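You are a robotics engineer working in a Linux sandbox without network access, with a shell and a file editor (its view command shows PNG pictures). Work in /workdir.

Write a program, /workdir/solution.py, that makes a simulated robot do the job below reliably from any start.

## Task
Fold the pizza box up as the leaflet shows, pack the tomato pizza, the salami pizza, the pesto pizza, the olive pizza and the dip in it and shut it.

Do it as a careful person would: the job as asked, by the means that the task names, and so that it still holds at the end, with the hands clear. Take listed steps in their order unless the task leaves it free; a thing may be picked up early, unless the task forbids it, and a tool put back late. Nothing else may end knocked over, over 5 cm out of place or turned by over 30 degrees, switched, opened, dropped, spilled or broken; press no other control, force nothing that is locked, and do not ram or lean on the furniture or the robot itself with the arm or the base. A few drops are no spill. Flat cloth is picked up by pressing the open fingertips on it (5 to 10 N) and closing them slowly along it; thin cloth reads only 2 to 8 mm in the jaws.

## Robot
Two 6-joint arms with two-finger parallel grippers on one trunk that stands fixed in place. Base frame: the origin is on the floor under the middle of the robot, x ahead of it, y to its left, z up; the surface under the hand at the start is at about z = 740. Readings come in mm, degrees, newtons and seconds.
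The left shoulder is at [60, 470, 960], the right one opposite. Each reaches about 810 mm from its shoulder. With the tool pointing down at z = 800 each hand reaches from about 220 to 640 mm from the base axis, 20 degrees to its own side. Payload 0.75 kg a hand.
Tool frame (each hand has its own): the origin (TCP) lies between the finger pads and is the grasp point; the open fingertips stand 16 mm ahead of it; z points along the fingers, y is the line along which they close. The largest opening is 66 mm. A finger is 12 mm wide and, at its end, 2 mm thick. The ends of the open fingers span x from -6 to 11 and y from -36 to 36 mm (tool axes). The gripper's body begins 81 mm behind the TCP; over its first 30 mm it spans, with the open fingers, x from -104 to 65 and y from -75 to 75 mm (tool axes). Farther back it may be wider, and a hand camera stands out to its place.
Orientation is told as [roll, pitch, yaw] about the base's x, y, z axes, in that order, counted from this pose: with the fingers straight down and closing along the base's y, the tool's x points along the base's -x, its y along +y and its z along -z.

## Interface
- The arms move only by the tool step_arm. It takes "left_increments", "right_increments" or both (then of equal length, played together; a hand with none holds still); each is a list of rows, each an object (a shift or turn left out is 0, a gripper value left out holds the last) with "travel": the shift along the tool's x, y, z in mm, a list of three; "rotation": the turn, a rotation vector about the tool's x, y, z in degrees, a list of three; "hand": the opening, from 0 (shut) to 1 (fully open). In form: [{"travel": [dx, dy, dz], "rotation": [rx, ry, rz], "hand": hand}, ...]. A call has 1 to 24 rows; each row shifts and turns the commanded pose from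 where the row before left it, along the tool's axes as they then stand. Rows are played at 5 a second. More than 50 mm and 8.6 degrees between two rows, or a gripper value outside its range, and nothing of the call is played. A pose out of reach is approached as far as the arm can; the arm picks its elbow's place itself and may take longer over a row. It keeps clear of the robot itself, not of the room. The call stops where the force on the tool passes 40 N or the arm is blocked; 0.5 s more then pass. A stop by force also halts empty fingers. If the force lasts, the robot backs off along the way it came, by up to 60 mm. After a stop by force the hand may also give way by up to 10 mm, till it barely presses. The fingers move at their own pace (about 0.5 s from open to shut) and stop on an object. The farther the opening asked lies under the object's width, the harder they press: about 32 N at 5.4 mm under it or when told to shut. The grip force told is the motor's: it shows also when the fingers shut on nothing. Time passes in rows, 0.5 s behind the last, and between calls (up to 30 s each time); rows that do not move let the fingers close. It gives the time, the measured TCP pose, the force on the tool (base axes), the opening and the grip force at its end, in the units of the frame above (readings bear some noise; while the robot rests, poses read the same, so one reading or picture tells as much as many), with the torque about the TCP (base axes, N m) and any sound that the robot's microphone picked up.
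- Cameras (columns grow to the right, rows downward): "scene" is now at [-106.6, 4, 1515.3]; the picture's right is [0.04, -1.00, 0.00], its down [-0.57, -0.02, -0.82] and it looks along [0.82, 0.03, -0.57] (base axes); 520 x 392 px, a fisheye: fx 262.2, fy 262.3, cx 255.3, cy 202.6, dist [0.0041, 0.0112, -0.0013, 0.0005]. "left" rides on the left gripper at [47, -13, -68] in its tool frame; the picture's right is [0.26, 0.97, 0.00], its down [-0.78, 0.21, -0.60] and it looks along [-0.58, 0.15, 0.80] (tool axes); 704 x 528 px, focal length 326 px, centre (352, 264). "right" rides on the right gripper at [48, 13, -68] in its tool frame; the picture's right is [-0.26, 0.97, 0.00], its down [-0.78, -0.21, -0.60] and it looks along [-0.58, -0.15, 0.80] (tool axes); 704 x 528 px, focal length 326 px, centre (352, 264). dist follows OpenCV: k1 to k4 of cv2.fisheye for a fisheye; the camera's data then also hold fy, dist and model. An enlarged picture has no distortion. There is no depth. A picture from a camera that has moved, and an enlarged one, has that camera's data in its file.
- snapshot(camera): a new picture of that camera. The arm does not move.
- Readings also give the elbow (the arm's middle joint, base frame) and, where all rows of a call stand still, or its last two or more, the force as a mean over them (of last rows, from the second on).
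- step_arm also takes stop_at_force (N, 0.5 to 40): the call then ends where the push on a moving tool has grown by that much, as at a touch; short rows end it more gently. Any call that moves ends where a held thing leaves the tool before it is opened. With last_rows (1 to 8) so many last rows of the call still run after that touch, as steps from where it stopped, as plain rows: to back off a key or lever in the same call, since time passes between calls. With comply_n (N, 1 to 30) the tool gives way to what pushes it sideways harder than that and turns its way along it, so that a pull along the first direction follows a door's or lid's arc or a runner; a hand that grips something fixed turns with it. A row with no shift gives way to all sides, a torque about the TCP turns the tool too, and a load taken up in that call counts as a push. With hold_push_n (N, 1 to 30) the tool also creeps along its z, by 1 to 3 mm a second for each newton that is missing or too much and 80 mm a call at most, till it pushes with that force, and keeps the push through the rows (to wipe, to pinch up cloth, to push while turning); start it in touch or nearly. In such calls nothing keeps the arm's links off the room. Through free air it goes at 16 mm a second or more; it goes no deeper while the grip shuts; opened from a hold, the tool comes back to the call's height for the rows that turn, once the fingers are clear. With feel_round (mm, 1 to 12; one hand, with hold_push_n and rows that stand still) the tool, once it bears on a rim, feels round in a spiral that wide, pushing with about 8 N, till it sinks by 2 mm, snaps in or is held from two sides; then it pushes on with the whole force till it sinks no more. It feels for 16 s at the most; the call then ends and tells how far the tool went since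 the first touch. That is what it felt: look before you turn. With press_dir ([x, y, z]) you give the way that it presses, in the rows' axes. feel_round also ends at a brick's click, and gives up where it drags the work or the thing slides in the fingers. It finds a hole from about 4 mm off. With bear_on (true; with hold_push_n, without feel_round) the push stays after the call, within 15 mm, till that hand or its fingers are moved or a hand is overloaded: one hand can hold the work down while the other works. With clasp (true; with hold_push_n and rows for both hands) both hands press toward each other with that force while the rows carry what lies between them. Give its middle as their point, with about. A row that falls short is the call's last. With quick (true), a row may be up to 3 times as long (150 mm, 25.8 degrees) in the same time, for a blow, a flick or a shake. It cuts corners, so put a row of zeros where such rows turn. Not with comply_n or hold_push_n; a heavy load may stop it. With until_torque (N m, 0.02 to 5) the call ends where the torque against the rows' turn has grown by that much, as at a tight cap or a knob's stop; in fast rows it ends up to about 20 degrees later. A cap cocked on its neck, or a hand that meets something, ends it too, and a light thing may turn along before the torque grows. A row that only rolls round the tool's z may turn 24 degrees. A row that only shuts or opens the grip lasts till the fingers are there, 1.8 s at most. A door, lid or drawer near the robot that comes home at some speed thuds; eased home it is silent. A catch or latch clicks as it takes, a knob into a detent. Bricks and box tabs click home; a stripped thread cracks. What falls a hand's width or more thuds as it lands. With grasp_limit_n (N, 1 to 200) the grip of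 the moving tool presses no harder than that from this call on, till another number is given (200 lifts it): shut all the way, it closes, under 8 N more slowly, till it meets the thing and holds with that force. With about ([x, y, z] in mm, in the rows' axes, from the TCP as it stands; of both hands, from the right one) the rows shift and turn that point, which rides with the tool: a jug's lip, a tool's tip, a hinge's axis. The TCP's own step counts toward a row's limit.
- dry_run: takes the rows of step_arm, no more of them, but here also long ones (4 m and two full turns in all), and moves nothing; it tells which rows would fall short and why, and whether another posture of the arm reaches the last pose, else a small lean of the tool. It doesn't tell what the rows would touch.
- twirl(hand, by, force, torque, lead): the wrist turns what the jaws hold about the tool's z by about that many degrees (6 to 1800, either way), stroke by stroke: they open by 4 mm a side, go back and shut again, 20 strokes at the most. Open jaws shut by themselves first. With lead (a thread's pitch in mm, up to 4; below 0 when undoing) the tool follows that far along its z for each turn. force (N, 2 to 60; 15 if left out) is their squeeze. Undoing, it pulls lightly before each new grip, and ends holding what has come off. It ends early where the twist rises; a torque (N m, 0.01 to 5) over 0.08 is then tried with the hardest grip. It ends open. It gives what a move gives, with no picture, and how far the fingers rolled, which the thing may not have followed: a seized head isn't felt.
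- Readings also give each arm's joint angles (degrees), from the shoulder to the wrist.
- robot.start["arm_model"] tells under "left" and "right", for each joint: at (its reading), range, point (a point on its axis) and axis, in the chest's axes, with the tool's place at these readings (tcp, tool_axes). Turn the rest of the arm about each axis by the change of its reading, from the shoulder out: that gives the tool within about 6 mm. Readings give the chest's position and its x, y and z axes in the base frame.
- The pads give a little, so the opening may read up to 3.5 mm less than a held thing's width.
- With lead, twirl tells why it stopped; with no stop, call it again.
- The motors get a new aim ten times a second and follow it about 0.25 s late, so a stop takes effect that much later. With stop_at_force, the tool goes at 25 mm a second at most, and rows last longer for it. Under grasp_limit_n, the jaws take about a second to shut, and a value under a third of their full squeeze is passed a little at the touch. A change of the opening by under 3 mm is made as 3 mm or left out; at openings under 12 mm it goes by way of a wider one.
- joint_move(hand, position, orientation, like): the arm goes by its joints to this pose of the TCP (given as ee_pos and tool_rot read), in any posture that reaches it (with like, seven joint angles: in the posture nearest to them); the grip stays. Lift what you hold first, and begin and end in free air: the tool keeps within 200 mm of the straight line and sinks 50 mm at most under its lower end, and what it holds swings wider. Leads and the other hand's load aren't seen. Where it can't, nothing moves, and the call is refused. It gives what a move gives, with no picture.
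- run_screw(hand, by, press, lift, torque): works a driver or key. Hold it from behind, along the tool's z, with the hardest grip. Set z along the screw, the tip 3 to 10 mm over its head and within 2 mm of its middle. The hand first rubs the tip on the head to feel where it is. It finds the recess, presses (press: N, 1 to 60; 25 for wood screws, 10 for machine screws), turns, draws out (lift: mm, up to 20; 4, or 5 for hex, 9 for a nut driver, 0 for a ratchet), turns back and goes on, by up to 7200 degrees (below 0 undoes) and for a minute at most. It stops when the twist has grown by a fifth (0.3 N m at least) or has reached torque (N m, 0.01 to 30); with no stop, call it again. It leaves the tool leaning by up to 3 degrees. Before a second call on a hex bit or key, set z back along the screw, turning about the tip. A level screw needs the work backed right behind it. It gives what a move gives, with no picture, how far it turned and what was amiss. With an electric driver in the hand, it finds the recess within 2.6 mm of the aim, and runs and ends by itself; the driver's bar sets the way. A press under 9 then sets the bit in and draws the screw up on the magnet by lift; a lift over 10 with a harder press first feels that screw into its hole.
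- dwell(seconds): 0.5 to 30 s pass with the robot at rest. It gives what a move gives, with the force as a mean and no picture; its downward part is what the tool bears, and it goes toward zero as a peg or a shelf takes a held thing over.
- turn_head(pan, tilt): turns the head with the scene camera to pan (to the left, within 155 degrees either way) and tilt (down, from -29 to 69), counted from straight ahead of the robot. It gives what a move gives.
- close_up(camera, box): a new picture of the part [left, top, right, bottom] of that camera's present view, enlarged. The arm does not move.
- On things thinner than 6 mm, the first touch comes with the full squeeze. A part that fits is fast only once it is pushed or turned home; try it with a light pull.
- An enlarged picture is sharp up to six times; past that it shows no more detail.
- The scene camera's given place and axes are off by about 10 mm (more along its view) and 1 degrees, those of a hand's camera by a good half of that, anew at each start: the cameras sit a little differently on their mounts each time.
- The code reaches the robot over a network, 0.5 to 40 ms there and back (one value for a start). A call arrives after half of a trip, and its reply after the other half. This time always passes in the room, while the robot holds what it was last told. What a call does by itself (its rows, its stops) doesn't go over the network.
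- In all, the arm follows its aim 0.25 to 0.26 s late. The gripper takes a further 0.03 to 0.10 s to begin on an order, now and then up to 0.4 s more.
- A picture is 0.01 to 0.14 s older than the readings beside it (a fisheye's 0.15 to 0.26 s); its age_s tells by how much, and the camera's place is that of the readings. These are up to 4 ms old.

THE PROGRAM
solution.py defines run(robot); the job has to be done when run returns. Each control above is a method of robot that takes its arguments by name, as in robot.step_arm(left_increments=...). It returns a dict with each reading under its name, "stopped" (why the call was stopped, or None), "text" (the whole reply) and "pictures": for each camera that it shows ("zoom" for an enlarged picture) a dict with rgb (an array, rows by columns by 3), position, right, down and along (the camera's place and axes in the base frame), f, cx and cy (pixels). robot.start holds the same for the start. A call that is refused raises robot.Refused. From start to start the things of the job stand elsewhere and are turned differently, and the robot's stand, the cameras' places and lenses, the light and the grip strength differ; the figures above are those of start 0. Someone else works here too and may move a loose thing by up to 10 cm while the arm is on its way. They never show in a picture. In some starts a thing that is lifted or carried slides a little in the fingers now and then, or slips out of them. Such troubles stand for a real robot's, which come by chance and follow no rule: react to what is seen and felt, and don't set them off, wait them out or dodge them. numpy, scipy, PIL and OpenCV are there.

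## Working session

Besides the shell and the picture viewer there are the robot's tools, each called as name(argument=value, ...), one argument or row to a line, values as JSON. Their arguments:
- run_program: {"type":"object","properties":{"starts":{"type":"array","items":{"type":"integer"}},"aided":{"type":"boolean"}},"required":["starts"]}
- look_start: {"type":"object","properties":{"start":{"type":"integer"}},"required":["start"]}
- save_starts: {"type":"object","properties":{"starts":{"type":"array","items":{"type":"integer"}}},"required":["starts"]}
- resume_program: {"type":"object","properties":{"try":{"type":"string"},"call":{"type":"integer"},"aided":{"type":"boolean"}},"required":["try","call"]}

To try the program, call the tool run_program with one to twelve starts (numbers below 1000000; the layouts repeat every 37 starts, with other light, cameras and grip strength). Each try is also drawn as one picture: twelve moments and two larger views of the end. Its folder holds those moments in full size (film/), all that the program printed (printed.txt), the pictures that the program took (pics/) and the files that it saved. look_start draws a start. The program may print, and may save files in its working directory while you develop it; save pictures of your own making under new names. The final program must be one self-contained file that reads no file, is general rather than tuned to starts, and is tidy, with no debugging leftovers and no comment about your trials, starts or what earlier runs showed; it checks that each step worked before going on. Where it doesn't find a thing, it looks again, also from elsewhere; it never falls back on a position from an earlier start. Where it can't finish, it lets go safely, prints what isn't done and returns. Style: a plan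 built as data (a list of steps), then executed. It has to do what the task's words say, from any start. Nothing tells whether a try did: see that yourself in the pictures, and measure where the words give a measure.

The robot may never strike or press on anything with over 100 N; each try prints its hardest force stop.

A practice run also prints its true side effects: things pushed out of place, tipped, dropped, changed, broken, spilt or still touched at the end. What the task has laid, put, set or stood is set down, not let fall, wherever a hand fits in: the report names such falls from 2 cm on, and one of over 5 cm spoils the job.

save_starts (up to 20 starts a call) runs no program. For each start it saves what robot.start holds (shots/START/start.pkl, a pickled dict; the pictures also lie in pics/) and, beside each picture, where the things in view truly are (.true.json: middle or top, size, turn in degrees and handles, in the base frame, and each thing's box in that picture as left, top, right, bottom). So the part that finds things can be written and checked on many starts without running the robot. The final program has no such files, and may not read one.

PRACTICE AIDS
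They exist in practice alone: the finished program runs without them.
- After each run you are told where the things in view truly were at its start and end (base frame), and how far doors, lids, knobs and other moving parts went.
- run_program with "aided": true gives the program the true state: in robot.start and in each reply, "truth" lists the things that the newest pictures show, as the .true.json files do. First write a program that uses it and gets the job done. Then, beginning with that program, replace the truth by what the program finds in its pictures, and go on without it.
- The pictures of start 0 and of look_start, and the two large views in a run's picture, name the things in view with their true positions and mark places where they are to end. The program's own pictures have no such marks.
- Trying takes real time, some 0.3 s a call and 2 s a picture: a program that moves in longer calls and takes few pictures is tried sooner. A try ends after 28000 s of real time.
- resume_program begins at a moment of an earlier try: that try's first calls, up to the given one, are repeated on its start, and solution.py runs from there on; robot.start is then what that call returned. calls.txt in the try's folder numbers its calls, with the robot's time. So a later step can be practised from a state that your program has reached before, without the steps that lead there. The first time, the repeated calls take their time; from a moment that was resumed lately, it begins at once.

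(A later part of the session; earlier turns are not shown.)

```bash
cd /workdir && ls && ls src && wc -l src/*.py && ls runs | tail -20
```

```text
build.py
cal0.pkl
cal0b.pkl
cal1.py
cal2.py
cal3.py
cal4.py
ck
design.py
dev
e1.py
e2.py
e3.py
e4.py
e5.py
e6.py
e7.py
e8.py
e9.py
ed.py
fd.py
fin.py
fr.py
fr2.py
geo.py
gv.py
hook_food.py
hook_id.py
hook_lean.py
last.sh
lay.py
lg.sh
lib0.py
m.png
m10.png
m11.png
m2.png
m9.png
mock.py
mont.py
mosaic.npy
pics
poses20.npy
rect.py
runs
shots
solution.py
src
st.py
start0
summ.py
sv.py
t1.py
t10.py
t11.py
t12.py
t13.py
t14.py
t15.py
t16.py
t17.py
t18.py
t19.py
t2.py
t20.py
t21.py
t22.py
t23.py
t24.py
t25.py
t26.py
t27.py
t28.py
t29.py
t3.py
t30.py
t31.py
t32.py
t33.py
t34.py
t4.py
t5.py
t6.py
t7.py
t8.py
t9.py
vt.py
a_geometry.py
b_servo.py
c_vision.py
d_cell.py
e_folding.py
f_lid.py
g_packing.py
h_shutting.py
z_plan.py
   212 src/a_geometry.py
   190 src/b_servo.py
   395 src/c_vision.py
   327 src/d_cell.py
   488 src/e_folding.py
   125 src/f_lid.py
   266 src/g_packing.py
   106 src/h_shutting.py
   103 src/z_plan.py
  2212 total
098_start3
098_start4
099_start10
099_start11
099_start12
099_start5
099_start6
099_start7
099_start8
099_start9
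100_start13
100_start14
100_start15
100_start16
100_start17
100_start18
100_start19
100_start6
100_start8
100_start9
```

```bash
cd /workdir && cat src/a_geometry.py src/b_servo.py
```

```text
"""Folds a pizza box as its leaflet shows, packs four pizzas and a dip in it and shuts it.

Lengths are in mm, angles in degrees and forces in N. Poses are 4 x 4 matrices in the base frame.
The box frame has its origin on the table under the middle of the box's floor; v runs from the
front wall to the lid, u across (away from the robot), z up.
"""
from collections import namedtuple
from contextlib import suppress
from functools import partial
from itertools import product

import cv2
import numpy as np
from scipy.optimize import least_squares
from scipy.spatial.transform import Rotation

inv = np.linalg.inv
norm = np.linalg.norm
TABLE = 740.0
EX, EY, EZ = np.eye(3)
ZERO = np.zeros(3)


# ---------------------------------------------------------------------------- geometry

def sind(a):
    return np.sin(np.radians(a))


def cosd(a):
    return np.cos(np.radians(a))


def atand(y, x):
    return np.degrees(np.arctan2(y, x))


def unit(v):
    return np.asarray(v, float) / max(norm(v), 1e-9)


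def ray(a):
    return np.array([cosd(a), sind(a)])


def span(a, b, step):
    """Values from a to b, both included, less than step apart."""
    return np.linspace(a, b, int(abs(b - a) / step) + 2)


def rx(a):
    c, s = cosd(a), sind(a)
    return np.array([[1, 0, 0], [0, c, -s], [0, s, c]])


def ry(a):
    c, s = cosd(a), sind(a)
    return np.array([[c, 0, s], [0, 1, 0], [-s, 0, c]])


def rz(a):
    c, s = cosd(a), sind(a)
    return np.array([[c, -s, 0], [s, c, 0], [0, 0, 1]])


def rotation(vector):
    return cv2.Rodrigues(np.radians(np.asarray(vector, float)))[0]


def rotation_vector(R):
    return Rotation.from_matrix(R).as_rotvec(degrees=True)


def pose(R, p):
    T = np.eye(4)
    T[:3, :3], T[:3, 3] = R, p
    return T


def shift(*p):
    return pose(np.eye(3), p)


def up(T, dz):
    return shift(0, 0, dz) @ T


def back(T, d):
    """The tool drawn back along its own axis."""
    return T @ shift(0, 0, -d)


def twist(x):
    return pose(rotation(x[:3]), x[3:6])


def twist_of(T):
    return np.append(np.degrees(cv2.Rodrigues(T[:3, :3])[0]), T[:3, 3])


def about(point, axis, angle):
    R = rotation(unit(axis) * angle)
    return pose(R, point - R @ np.asarray(point, float))


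def on_table(x, y, yaw):
    return pose(rz(yaw), [x, y, TABLE])


def yaw_of(T):
    return atand(T[1, 0], T[0, 0])


def apply(T, points):
    return np.asarray(points, float) @ T[:3, :3].T + T[:3, 3]


def axes(z, y):
    """The rotation with this z axis whose y axis is nearest to y."""
    x = unit(np.cross(y, z))
    return np.column_stack([x, np.cross(unit(z), x), unit(z)])


def between(A, B, t):
    return pose(A[:3, :3] @ rotation(t * rotation_vector(A[:3, :3].T @ B[:3, :3])), A[:3, 3] + t * (B[:3, 3] - A[:3, 3]))


def outside(*sides):
    """The distance from a block, given how far beyond each of its sides the points lie."""
    return norm(np.maximum(sides, 0), axis=0) + np.minimum(np.max(sides, axis=0), 0)


def steps_between(A, B, mm, degrees):
    return int(max(norm(B[:3, 3] - A[:3, 3]) / mm, norm(rotation_vector(A[:3, :3].T @ B[:3, :3])) / degrees)) + 1


# ---------------------------------------------------------------------------- the arms

SIDE = {'left': -1, 'right': 1}
OTHER = {'left': 'right', 'right': 'left'}
DOWN = np.diag([-1.0, 1.0, -1.0])
TIP = np.array([2.5, 0.0, 16.5])
LIMITS = np.array([[-175, 175], [-104, 70], [2, 178], [-175, 175], [-105, 126], [-175, 175]])


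class Trouble(Exception):
    """Something did not go as planned; the step is taken up again from what the cameras then show."""


def tool_at(R, point, tip=TIP):
    """The tool pose with these axes that has the tool point `tip` at `point`."""
    return pose(R, point - R @ np.asarray(tip, float))


def leaning(hand, lean, yaw=0):
    """The axes of a tool that points down, turned by `yaw`, and then leans toward its own arm's side."""
    return rx(lean * SIDE[hand]) @ rz(yaw) @ DOWN


def low_tip(R, y=0.0):
    """The corner of a fingertip that touches a level surface first."""
    return TIP + [5 * np.clip(-8 * R[2, 0], -1, 1), y, 0]


def shoulder(hand):
    return np.array([60.0, -470.0 * SIDE[hand], 960.0])


def chain(hand, q):
    """The tool's pose, and a point on and the direction of each joint's axis."""
    s, root = SIDE[hand], shoulder(hand)
    A = rz(s * q[0])
    B = A @ ry(q[1])
    C = B @ ry(q[2])
    D = C @ rz(s * q[3])
    E = D @ ry(q[4])
    F = E @ rz(s * q[5])
    elbow = root + B @ [60, 0, 300]
    wrist = elbow + 300 * C[:, 2]
    return (pose(F, wrist + 200 * F[:, 2]), np.array([root, root, elbow, wrist, wrist, wrist]),
            np.array([s * EZ, A[:, 1], A[:, 1], s * C[:, 2], D[:, 1], s * E[:, 2]]))


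def forward(hand, q):
    return chain(hand, q)[0]


def inverse(hand, T, near=None):
    """The joint angles for a tool pose, with the wrist bent the usual way or as in `near`; None if out of reach."""
    s, upper = SIDE[hand], np.hypot(60, 300)
    w = T[:3, 3] - 200 * T[:3, 2] - shoulder(hand)
    c = (w @ w - upper ** 2 - 300 ** 2) / (600 * upper)
    if abs(c) > 1:
        return None
    bend, crank, heading = np.degrees(np.arccos(c)), atand(60, 300), atand(w[1], w[0])
    lift = atand(np.hypot(w[0], w[1]), w[2]) - atand(300 * sind(bend), upper + 300 * c)
    M = (rz(heading) @ ry(lift + bend)).T @ T[:3, :3]
    options = [np.array([s * heading, lift - crank, bend + crank, s * atand(g * M[1, 2], g * M[0, 2]),
                         g * np.degrees(np.arccos(np.clip(M[2, 2], -1, 1))), s * atand(g * M[2, 1], -g * M[2, 0])])
               for g in (1, -1)]
    return options[0] if near is None else min(options, key=lambda q: abs(q - near).sum())


def margin(hand, poses):
    """How many degrees the arm keeps from its limits and its singular postures along these poses."""
    qs = [inverse(hand, T) for T in poses]
    if any(q is None for q in qs):
        return -99.0
    qs = np.array(qs)
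    if len(qs) > 1 and abs(np.diff(qs, axis=0)).max() > 90:
        return -50.0
    return min((qs - LIMITS[:, 0]).min(), (LIMITS[:, 1] - qs).min(), qs[:, 2].min() - 25, qs[:, 4].min() - 8)
from a_geometry import *


# ---------------------------------------------------------------------------- driving soft joints

OPEN = 66.0
STIFFNESS = np.array([2.9, 3.4, 6.7, 1.1, 2.4, 1.0])  # N m per degree
# Degrees that each joint sags: per N m of the upper arm, the forearm, the hand's length and its width, and always.
SAG = np.array([[0, 0, 0, 0, 0], [0.336, 0.223, 0.253, -0.033, 0.1], [0, 0.076, -0.05, 0.02, 0.14],
                [0, 0, 0.45, -0.02, -0.03], [0, 0, 0.3, -0.03, 0], [0, 0, 0, -0.13, 0.03]])
# Degrees that friction holds each joint back: always, and per N m of load.
FRICTION = np.array([[0.11, 0], [0.4, 0.107], [0.37, 0], [0.12, 0], [0.21, 0], [0.12, 0]])

# One fifth of a second of motion: where the tool shall be, the opening, and the force it shall exert. None keeps the last.
Row = namedtuple('Row', 'pose width push', defaults=(None, None))


def sag_and_friction(hand, q):
    T, points, spins = chain(hand, q)
    levers = np.array([points[2] - points[1], points[3] - points[2], 100 * T[:3, 2], 100 * T[:3, 0]])
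    torques = spins @ np.cross(levers, [0, 0, -0.0098]).T
    torques[2:, 0] = torques[3:, 1] = 0
    return (SAG[:, :4] * torques).sum(1) + SAG[:, 4], FRICTION[:, 0] + FRICTION[:, 1] * abs(torques @ [1.9, 1.3, 1, -0.15])


class Arm:
    """One arm: how its readings map to the room, and what it has been told."""

    def __init__(self, hand, reply):
        self.hand, self.offsets, self.base, self.mount = hand, np.zeros(6), np.eye(4), None
        self.load = None  # the frame of the food that it holds, in the tool's
        self.read(reply)
        self.restart(self.reading, known=False)

    def read(self, reply):
        R = Rotation.from_euler('xyz', reply[self.hand + '_tool_rot'], degrees=True).as_matrix() @ DOWN
        self.reading = pose(R, reply[self.hand + '_ee_pos'])
        angles = np.delete(reply[self.hand + '_joint angles'], 2)
        exact = inverse(self.hand, self.reading, angles)
        self.q = exact if exact is not None and abs(exact - angles).max() < 3 else angles
        self.width, self.squeeze = reply[self.hand + '_width'], reply[self.hand + '_grasp_force']
        self.force = np.array(reply[self.hand + '_force'])

    def restart(self, command, known):
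        """Take the arm to have this command; after a stop it is known only roughly."""
        self.command, self.known, self.aimed, self.goal = command, known, self.q.copy(), self.tool()
        self.sense, self.lead, self.push = np.zeros(6), np.zeros(6), ZERO

    def tool(self):
        """Where the tool truly is."""
        return self.base @ forward(self.hand, self.q + self.offsets)

    def error(self):
        return apply(self.tool(), TIP) - apply(self.goal, TIP)

    def joints(self, T):
        q = inverse(self.hand, inv(self.base) @ T, self.aimed + self.offsets)
        if q is None:
            raise Trouble(f'out of the {self.hand} hand\'s reach')
        return q - self.offsets

    def as_read(self, T):
        """What the readings tell when the tool is truly at T."""
        q = inverse(self.hand, inv(self.base) @ T)
        return T if q is None else forward(self.hand, q - self.offsets)

    def aim(self, T, push):
        """The command that brings the tool to T against sag and friction and makes it push."""
        q = self.joints(T)
        if push is not None:
            self.push = np.array(push, float)
        _, points, spins = chain(self.hand, q)
        lead = np.cross(spins, apply(T, TIP) - points) @ self.push / 1000 / STIFFNESS
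        # Friction keeps its last sense in free air. Under a firm push it fades as soon as a joint stands.
        if norm(self.push) > 9:
            self.sense = 0.85 * np.clip((q - self.aimed) / 0.1, -1, 1)
        else:
            self.sense = np.clip(self.sense + (q - self.aimed + 0.3 * (lead - self.lead)) / 0.04, -1, 1)
        self.aimed, self.lead, self.goal = q, lead, T
        sag, friction = sag_and_friction(self.hand, q)
        return forward(self.hand, q + lead + self.sense * friction - sag)


def line(start, poses, width=None, push=ZERO, mm=25, degrees=7):
    """Rows that lead straight from pose to pose."""
    rows = []
    for T in poses:
        n = steps_between(start, T, mm, degrees)
        rows += [Row(between(start, T, (i + 1) / n), width, push) for i in range(n)]
        start = T
    return rows


class Body:
    """The robot's controls, with both arms kept track of."""

    def __init__(self, robot):
        self.robot, self.clicks = robot, 0
        self.arms = {hand: Arm(hand, robot.start) for hand in SIDE}

    def call(self, name, **arguments):
        try:
            reply = getattr(self.robot, name)(**arguments)
        except self.robot.Refused as refusal:
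            raise Trouble(f'{name} was refused: {refusal}') from None
        if 'left_ee_pos' in reply:
            for arm in self.arms.values():
                arm.read(reply)
        self.clicks += sum(text.count('click') for text in reply['text'].split('\n') if text.startswith('heard'))
        return reply

    def wait(self, seconds):
        self.call('dwell', seconds=seconds)

    def increments(self, paths):
        """The paths as step_arm takes them, and for each of its rows the path's row that it serves."""
        rows, serves = {hand: [] for hand in paths}, []
        for i in range(max(map(len, paths.values()))):
            moves, n = {}, 1
            for hand, path in paths.items():
                arm, row = self.arms[hand], path[min(i, len(path) - 1)]
                before, pushed = arm.command, norm(arm.push)
                if i < len(path):
                    arm.command = arm.aim(row.pose, row.push)
                moves[hand] = before, arm.command, row.width
                n = max(n, steps_between(before, arm.command, 48, 8.4), int(np.ceil((norm(arm.push) - pushed) / 4.1)))
            for hand, (A, B, width) in moves.items():
                for k in range(n):
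                    step = inv(between(A, B, k / n)) @ between(A, B, (k + 1) / n)
                    grip = {} if width is None else {'hand': float(np.clip(width / OPEN, 0, 1))}
                    rows[hand].append({'travel': step[:3, 3].tolist(), 'rotation': rotation_vector(step[:3, :3]).tolist(), **grip})
            serves += [i] * n
        return rows, serves

    def play(self, paths, squeeze=None, carrying=False):
        """Plays rows for one hand or both. Card that slips from the jaws ends nothing, unless it was being carried."""
        for hand, path in paths.items():
            for row in path:
                self.arms[hand].joints(row.pose)
        rows, serves = self.increments(paths)
        size = -(-len(serves) // -(-len(serves) // 24))
        limit = {} if squeeze is None else {'grasp_limit_n': squeeze}
        for i in range(0, len(serves), size):
            reply = self.call('step_arm', **{hand + '_increments': part[i:i + size] for hand, part in rows.items()}, **limit)
            why = reply['stopped'] or ' '.join(text for text in reply['text'].split('\n') if 'out of reach' in text)
            if why:
                pressing = {hand: [Row(arm.goal, None, arm.push)] for hand, arm in self.arms.items() if arm.push.any()}
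                self.lose_track(SIDE if reply['stopped'] else paths)
                if carrying or 'held thing' not in why:
                    raise Trouble(why)
                done = serves[min(i + int(why.split()[3]), len(serves)) - 1]
                return self.play({**pressing, **{hand: path[min(done, len(path) - 1):] for hand, path in paths.items()}}, squeeze)

    def lose_track(self, hands):
        """After a stop both arms are held up where they are, and press no more."""
        for hand in hands:
            arm = self.arms[hand]
            arm.restart(forward(hand, arm.q - sag_and_friction(hand, arm.q)[0]), known=False)

    def regain_track(self, hand):
        """A joint move to where the arm is makes its command known again. It must be in free air."""
        arm = self.arms[hand]
        T = arm.reading
        angles = Rotation.from_matrix(T[:3, :3] @ DOWN).as_euler('xyz', degrees=True)
        self.call('joint_move', hand=hand, position=T[:3, 3].tolist(), orientation=angles.tolist(), like=np.insert(arm.q, 2, 0).tolist())
        arm.restart(T, known=True)

    def move(self, hand, poses, width=None, within=None, mm=25, **options):
        """Through free air, straight from pose to pose; with `within`, till the fingertips are that near to the last."""
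        self.play({hand: line(self.arms[hand].goal, poses, width, mm=mm)}, **options)
        if within:
            self.settle(hand, within, **options)

    def move_both(self, poses, width=None):
        """Both hands in step, each through its poses."""
        paths = {hand: [] for hand in poses}
        for stage in zip(*poses.values()):
            starts = [paths[hand][-1].pose if paths[hand] else self.arms[hand].goal for hand in poses]
            n = max(steps_between(A, B, 25, 7) for A, B in zip(starts, stage))
            for hand, A, B in zip(poses, starts, stage):
                paths[hand] += [Row(between(A, B, (i + 1) / n), width, ZERO) for i in range(n)]
        self.play(paths)

    def settle(self, hand, within, **options):
        """Nudges the joints that are off and lets the others rest."""
        arm = self.arms[hand]
        for _ in range(3):
            if norm(arm.error()) > within:
                arm.sense = np.clip((arm.aimed - arm.q) / 0.25, -1, 1)
                self.play({hand: [Row(arm.goal)]}, **options)
```

```bash
cd /workdir && cat src/d_cell.py
```

```text
from b_servo import *
from c_vision import *


# ---------------------------------------------------------------------------- the work place

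PARKED = {hand: pose(DOWN, [260, -400 * s, 980]) for hand, s in SIDE.items()}
WATCHING = {'left': pose(rz(-90) @ DOWN, [330, 330, 1000]), 'right': pose(rz(90) @ DOWN, [330, -310, 920])}
HEAD_POSES = [(0, 50), (20, 45), (-20, 45)]
DECK_X, DECK_Z = 174.0, 836.0  # the hands must keep beyond or above this edge of the robot's stand
CLUTTER_Y, CLUTTER_Z = -385.0, 845.0  # the like for other people's things on the right of the table
BOARD = TABLE + 10
# Looks at the flat blank that tell an arm's errors: the point (u, v), the tool's tilt about x and y, its yaw and the distance.
SURVEY = {
    'left': [(60, 100, 0, 0, 90, 170), (0, 280, -45, 0, -45, 260), (60, 100, 30, -30, -90, 260), (60, 0, -45, 0, 90, 260),
             (-60, 200, 0, 45, -90, 260), (60, 280, 0, -30, -90, 210), (60, 100, -30, 30, -135, 260), (0, 200, 30, 0, 0, 210),
             (60, 200, 0, -45, 180, 210), (60, 280, -30, 30, -135, 260)],
    'right': [(60, 0, 0, 0, 180, 260), (60, -150, 45, 0, -135, 210), (60, -80, -30, -30, 90, 260), (-60, -80, 0, 45, 90, 260),
              (60, 100, 20, -20, 45, 260), (0, -80, -30, -30, 180, 210), (0, 0, 45, 0, 45, 260), (60, 0, 30, 30, -45, 210),
              (60, -150, 0, -45, 180, 210), (60, -80, 45, 0, 180, 260)]}
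USUAL_PLACE = on_table(325, -50, 0)
LOAD_BALLS = [(x, y, 10) for x in (-22, 0, 22) for y in (-16, 16)]


def hand_balls(hand, T, width):
    """Balls that stand for the fingers, the gripper and the forearm: their middles and radii."""
    finger = [(2.5, 1.5, 13, 3.5), (2.5, 4, 4, 6.5), (2, 7.5, -10, 10), (1, 12, -30, 15), (0, 15, -58, 21)]
    balls = [(x, s * (y + width / 2), z, r) for x, y, z, r in finger for s in (1, -1)]
    balls += [(0, y, -88, 23) for y in (-58, -20, 20, 58)] + [(52, 14 * SIDE[hand], -82, 18), (-92, 0, -118, 30), (-52, 0, -108, 25)]
    balls = np.array(balls + [(0, 0, z, 38) for z in (-125, -165, -205)], float)
    middles, q = apply(T, balls[:, :3]), inverse(hand, T)
    if q is None:
        return middles, balls[:, 3]
    elbow, wrist = chain(hand, q)[1][2:4]
    return np.vstack([middles, np.linspace(wrist, elbow, 7)]), np.append(balls[:, 3], [40] * 7)


def off_deck(points):
    return outside(points[:, 0] - DECK_X, points[:, 2] - DECK_Z)


class Cell(Body):
    """The robot with what it knows of its own errors, the box, the board and the food."""

    def __init__(self, robot):
        super().__init__(robot)
        self.box, self.board, self.food = Box(USUAL_PLACE), None, {}
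        self.head, self.head_mount, self.scene, self.notes = None, np.eye(4), None, {}
        self.felt = ()  # the creases whose angles the fingers have just felt

    # ------------------------------------------------------------------------ moving about

    def in_box(self, frame):
        return abs(apply(inv(self.box.frame), frame[:3, 3])[:2]).max() < 88

    def slid_to(self, goal):
        """Notes that the box has been slid, and what is in it."""
        move = goal @ inv(self.box.frame)
        self.food = {name: move @ frame if self.in_box(frame) else frame for name, frame in self.food.items()}
        self.box = Box(goal, self.box.angles)

    def free_space(self, points, food=None):
        """How far each point is from the things on the right of the table, the board, and the food as given or anywhere on it."""
        x, y, z = points.T
        gaps = [outside(y - CLUTTER_Y, z - CLUTTER_Z)]
        if self.board:
            edge, slope, right_end, left_end = self.board
            before, beside = edge + slope * y - x, np.maximum(right_end - y, y - left_end)
            gaps.append(outside(before, beside, z - BOARD))
            gaps += [FOOD[name].distance(frame, points) for name, frame in food.items()] if food else [outside(before + 4, beside, z - BOARD - 28)]
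        return np.min(gaps, axis=0)

    def clearance(self, hand, T, width):
        """How far the hand and forearm keep from the box, the table, the other hand and all else."""
        middles, radii = hand_balls(hand, T, width)
        other, load = self.arms[OTHER[hand]], self.arms[hand].load
        if load is not None:
            middles, radii = np.vstack([middles, apply(T @ load, LOAD_BALLS)]), np.append(radii, [12] * len(LOAD_BALLS))
        others, their_radii = hand_balls(other.hand, other.tool(), other.width)
        apart = (norm(middles[:, None] - others, axis=2) - their_radii).min(1) - 10
        gaps = [self.box.distance(middles), middles[:, 2] - TABLE, self.free_space(middles, self.food), off_deck(middles), apart]
        return (np.min(gaps, axis=0) - radii).min()

    def ease(self, hand, poses, width):
        """How much is to spare in these poses, of the arm's range and of the space around the box."""
        told = [self.arms[hand].as_read(T) for T in poses]
        spare = [margin(hand, told) - 2]
        for T, command in zip(poses, told):
            middles, radii = hand_balls(hand, T, width)
            pushing = apply(shift(-4, 0, -30) @ command @ inv(T), middles)
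            spare.append((np.minimum(self.free_space(middles), off_deck(pushing)) - radii).min())
        return min(spare)

    def route(self, hand, T, height):
        """Poses that lead to T at no less than this height, with the wrist turning by its joints on the way across."""
        arm = self.arms[hand]
        A, B = (up(P, max(height - P[2, 3], 0)) for P in (arm.goal, T))
        a, b = inverse(hand, inv(arm.base) @ A, arm.aimed), inverse(hand, inv(arm.base) @ B)
        if a is None or b is None:
            return None
        n = int(max(norm(B[:3, 3] - A[:3, 3]) / 35, abs(b - a).max() / 8)) + 1
        across = [pose((arm.base @ forward(hand, a + t * (b - a)))[:3, :3], A[:3, 3] + t * (B[:3, 3] - A[:3, 3]))
                  for t in np.arange(1, n + 1) / n]
        poses = [row.pose for row in line(arm.goal, [A])] + across + [row.pose for row in line(B, [T])]
        return poses if all(inverse(hand, inv(arm.base) @ P) is not None for P in poses) else None

    def travel(self, hand, T, width=None, **options):
        """To T by the lowest route that keeps clear of things."""
        arm, best = self.arms[hand], (-np.inf, None)
        opening = arm.width if width is None else width
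        wanted = min(15, self.clearance(hand, arm.goal, opening) - 1, self.clearance(hand, T, opening) - 1)
        for height in (0, 835, 870, 910, 960, 1010):
            poses = self.route(hand, T, height)
            if poses:
                best = max(best, (min(self.clearance(hand, P, opening) for P in poses), poses), key=lambda option: option[0])
            if best[0] >= wanted:
                break
        if best[1] is None:
            raise Trouble(f'the {hand} hand has no way there')
        self.play({hand: [Row(P, width, ZERO) for P in best[1]]}, **options)

    def withdraw(self, *hands, to=WATCHING):
        """The hands go where they hide little and their cameras face the box."""
        for hand in hands:
            if not np.allclose(self.arms[hand].goal, to[hand]) or self.arms[hand].width < OPEN - 2:
                self.travel(hand, to[hand])
                self.play({hand: [Row(to[hand], OPEN)]}, squeeze=200)
            if not self.arms[hand].known:
                self.regain_track(hand)
                self.move(hand, [to[hand]])

    def back_out(self, hand):
        """Unless it is shut, the hand opens wide, away from its lower finger. Then it backs out the way that is most clear."""
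        arm = self.arms[hand]
        T, widths = arm.tool(), span(arm.width, OPEN if arm.width > 1 else 0, 8)
        poses = [up(T, 2) @ shift(0, np.clip(2 * T[2, 1], -1, 1) * (width - arm.width) / 2, 0) for width in widths]
        opening, T = [Row(P, width, ZERO) for P, width in zip(poses + poses[-1:], [None, *widths])], poses[-1]
        exits = [up(back(T, d), dz) for d, dz in ((60, 0), (45, 35), (0, 60))]
        exits = [P for P in exits if margin(hand, [P]) > -20] or exits
        out = max(exits, key=lambda P: sum(min(self.clearance(hand, between(T, P, t), widths[-1]), 10) for t in (0.2, 0.5, 1)))
        self.play({hand: opening + line(T, [out], mm=15)}, squeeze=200)

    def recover(self):
        """After trouble both hands get clear and withdraw. One that holds the box down goes last."""
        for _ in range(4):
            with suppress(Trouble):
                for arm in sorted(self.arms.values(), key=lambda arm: -arm.width):
                    if self.clearance(arm.hand, arm.tool(), arm.width) < 25:
                        self.back_out(arm.hand)
                return self.withdraw(*SIDE)

    # ------------------------------------------------------------------------ looking

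    def turn_head(self, pan, tilt):
        if self.head != (pan, tilt):
            self.call('turn_head', pan=pan, tilt=tilt)
            self.wait(2.5)
            self.head, self.scene = (pan, tilt), self.call('snapshot', camera='scene')['pictures']['scene']

    def head_view(self, points, border=8):
        """A close-up of the part of the head's view that holds these points."""
        q = apply(inv(stated_camera(self.scene) @ self.head_mount), points)
        r = np.hypot(q[:, 0], q[:, 1])
        xy = [self.scene['cx'], self.scene['cy']] + self.scene['f'] * q[:, :2] * (np.arctan2(r, q[:, 2]) / (r + 1e-6))[:, None]
        part = np.clip([xy.min(0) - border, xy.max(0) + border], 0, [519, 391])
        picture = self.call('close_up', camera='scene', box=[int(x) for x in part.ravel()])['pictures']['zoom']
        return View(picture, stated_camera(picture) @ self.head_mount)

    def hand_view(self, hand):
        picture = self.call('snapshot', camera=hand)['pictures'][hand]
        return View(picture, self.arms[hand].tool() @ self.arms[hand].mount)

    def table_view(self):
        return self.head_view([[x, y, TABLE] for x in (200, 660) for y in (-430, 450)], border=0)

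    def fit_box(self, views, watched, reach):
        """Fits the box near where it was. `watched` lists groups of creases, with their ranges, that may have turned."""
        steady = ~carried_by(watched)
        box = search_place(views, self.box, reach, reach / 4, np.clip(reach / 5, 3, 10), steady)
        box = Fit(views, box, ON_TABLE, radii=(8, 5, 3) if reach > 30 else (4, 2.5), among=steady).box
        for i, group in enumerate(watched):
            group = {name: box.angles[name] + np.array([-20, 20]) if name in self.felt else limits for name, limits in group.items()}
            box = search_angles(views, box, group, carried_by([group]) & ~carried_by(watched[i + 1:]))
        creases = {name: 5 if any(name in group for group in watched) else 1 for name in CREASES if abs(box.angles[name]) > 3}
        return Fit(views, box, (0.01, 0.01, 1, 3, 3, 0.01), creases, radii=(3, 2, 1.5, 1.5))

    def look(self, watched=(), hands=()):
        """Measures the box anew; where it isn't found, with more cameras, farther about and with the head turned."""
        views = [self.head_view(self.box.edges())] + [self.hand_view(hand) for hand in hands]
        fit = self.fit_box(views, watched, 15)
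        for head in HEAD_POSES:
            if fit.sound(70):
                break
            self.turn_head(*head)
            views = [self.table_view()] + [self.hand_view(hand) for hand in SIDE]
            self.turn_head(*HEAD_POSES[0])
            fit = max([self.fit_box(views, watched, reach) for reach in (15, 130)], key=lambda f: f.matched.sum() - 3 * f.missing.sum())
        if fit.matched.sum() < 50:
            raise Trouble('the box is not to be seen')
        self.box = fit.box
        return fit

    def confirm(self, *hands):
        """A last look before a hand closes in. The box may have shifted a little, but not been moved away."""
        before = self.box.frame
        self.look(hands=hands)
        if norm(apply(self.box.frame, [[0, -150, 0], [0, 250, 0]]) - apply(before, [[0, -150, 0], [0, 250, 0]]), axis=1).max() > 14:
            raise Trouble('the box has been moved')

    # ------------------------------------------------------------------------ learning the robot's errors

    def sight_blank(self):
        """The blank as the head's stated pose has it."""
        for head in HEAD_POSES:
            self.turn_head(*head)
            view = self.table_view()
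            rough = Fit([view], search_place([view], Box(USUAL_PLACE), 170, 42, 10), (0.01, 0.01, 10, 20, 20, 0.01), radii=(15, 10, 6, 4)).box
            if Fit([view], rough, (0.7, 0.7, 2, 30, 30, 15)).sound(90):
                return rough
        raise Trouble('the flat blank is not to be seen')

    def survey_pose(self, hand, look):
        """The pose for one look of the survey, shifted toward the usual place as far as the arm needs."""
        u, v, tilt_x, tilt_y, yaw, distance = look
        R = rotation([tilt_x, tilt_y, 0]) @ rz(yaw) @ DOWN
        for share in (1, 0.75, 0.5, 0.25, 0):
            T = tool_at(R, apply(between(USUAL_PLACE, self.box.frame, share), [u, v, 0]),
                        apply(self.arms[hand].mount, [0, -0.25 * distance, distance]))
            if margin(hand, [T]) > 14 and 250 < T[0, 3] < 500 and T[1, 3] * SIDE[hand] < 300 and back(T, 130)[0, 3] > 190:
                break
        return T

    def survey(self, hand):
        """Pictures of the blank from many postures, each with the arm's reading."""
        arm, sightings = self.arms[hand], []
        poses = [self.survey_pose(hand, look) for look in SURVEY[hand]]
        while poses:
            self.travel(hand, poses.pop(int(np.argmin([abs(inverse(hand, T) - arm.aimed).max() for T in poses]))))
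            sightings.append(Sighting(hand, self.hand_view(hand), arm.q, arm.mount, self.box))
        self.withdraw(hand, to=PARKED)
        return sightings

    def calibrate(self):
        """Learns the errors of both arms and all cameras from the flat blank, and where that lies."""
        for hand, arm in self.arms.items():
            self.regain_track(hand)
            arm.offsets, arm.base, self.head_mount = np.zeros(6), np.eye(4), np.eye(4)
            arm.mount = inv(arm.reading) @ stated_camera(self.call('snapshot', camera=hand)['pictures'][hand])
        self.withdraw(*SIDE, to=PARKED)
        self.box = self.sight_blank()
        sightings = self.survey('left') + self.survey('right')
        self.turn_head(*HEAD_POSES[0])
        edges = self.box.edges()
        views = [self.head_view(edges[part]) for part in (EDGE_POINTS[:, 1] < 100, EDGE_POINTS[:, 1] > 60)]
        seen = Fit(views, self.box, (0.7, 0.7, 2, 30, 30, 15), radii=(10, 6, 4, 3, 2, 1.5, 1.5))
        if not seen.sound(120):
            raise Trouble('the blank was moved during the survey')
        errors = solve_errors(sightings, self.box.frame)
        self.box = Box(on_table(*errors[:3]))
        for hand, arm in self.arms.items():
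            arm.offsets, arm.base, askew = arm_errors(hand, errors)
            arm.mount, arm.goal = arm.mount @ askew, arm.tool()
        self.head_mount = inv(views[0].camera) @ self.box.frame @ inv(seen.box.frame) @ views[0].camera
        self.board = find_board(self.table_view())


def arm_errors(hand, errors):
    """From the solved vector: the joints' offsets, the shoulder's misplacement and the hand camera's."""
    own, root = errors[3:].reshape(2, 18)[list(SIDE).index(hand)], shift(*shoulder(hand))
    return own[:6], root @ twist(own[6:12]) @ inv(root), twist(own[12:])


class Sighting:
    """One hand camera's picture of the flat blank, and where that lies as seen from the camera."""

    def __init__(self, hand, view, q, mount, box):
        self.hand, self.view, self.q, self.mount = hand, view, q, mount
        self.take(Fit([view], search_place([view], box, 72, 10, 8), (3, 3, 5, 30, 30, 12), radii=(20, 14, 10, 7, 5, 3, 2, 1.5, 1.5)))

    def take(self, fit):
        self.seen, self.sound = inv(self.view.camera) @ fit.box.frame, fit.sound(60)
        tool = inv(self.mount @ self.seen)
        carry = np.kron(np.eye(2), tool[:3, :3])
        carry[3:, :3] = np.radians(np.cross(tool[:3, 3], tool[:3, :3].T).T)
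        play = carry @ np.diag([0.12] * 3 + [0.35] * 3) ** 2 @ carry.T
        self.weight = np.linalg.cholesky(inv(inv(fit.information + 1e-4 * np.eye(6)) + play)).T

    def camera(self, errors):
        offsets, base, askew = arm_errors(self.hand, errors)
        return base @ forward(self.hand, self.q + offsets) @ self.mount @ askew

    def misfit(self, errors):
        return self.weight @ twist_of(inv(self.camera(errors) @ self.seen) @ on_table(*errors[:3]))


def solve_errors(sightings, rough):
    """The blank's place and both arms' errors that agree best with all sightings."""
    doubt = np.tile([2] * 6 + [0.3] * 3 + [2] * 3 + [0.6] * 3 + [4, 4, 7], 2)

    def solve(start, loss):
        misfits = lambda x: np.concatenate([s.misfit(x) for s in sightings if s.sound] + [x[3:] / doubt])
        return least_squares(misfits, start, loss=loss, f_scale=2.5, max_nfev=15).x

    errors = solve(solve(np.r_[rough[:2, 3], yaw_of(rough), np.zeros(36)], 'soft_l1'), 'cauchy')
    for s in sightings:
        s.view.camera = s.camera(errors)
        s.take(Fit([s.view], Box(on_table(*errors[:3])), (1, 1, 1, 4, 4, 4), radii=(5, 3, 2, 1.5, 1.5)))
    errors = solve(errors, 'cauchy')
    for hand in SIDE:
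        if sum(s.sound and norm(s.misfit(errors)) < 5 for s in sightings if s.hand == hand) < 7:
            raise Trouble(f'the {hand} hand\'s pictures of the blank do not agree')
    return errors


def find_board(view):
    """The foot of the dark board's near edge: x at y = 0, its slope, and the y of both its ends."""
    corner, half = np.array([410, -450]), np.array([100, 430])
    green = view.colours(shift(*(corner + half), TABLE), level_grid(half, 1))[..., 1]
    dark = green[25:] < 0.52 * np.minimum(green[:-25], np.nanmedian(green[:60]))
    y = np.flatnonzero(dark.any(0))
    x, y = dark.argmax(0)[y] + 25 + corner[0], y + corner[1]
    lines = [(slope, np.histogram(x - slope * y, np.arange(430, 620, 3))) for slope in np.arange(-0.2, 0.2, 0.005)]
    slope, (counts, bins) = max(lines, key=lambda option: option[1][0].max())
    on = abs(x - slope * y - bins[counts.argmax()] - 1.5) < 3
    if on.sum() < 200:
        raise Trouble('the board is not to be seen')
    return (*np.polyfit(y[on], x[on], 1)[::-1], *np.percentile(y[on], [0.5, 99.5]))
```

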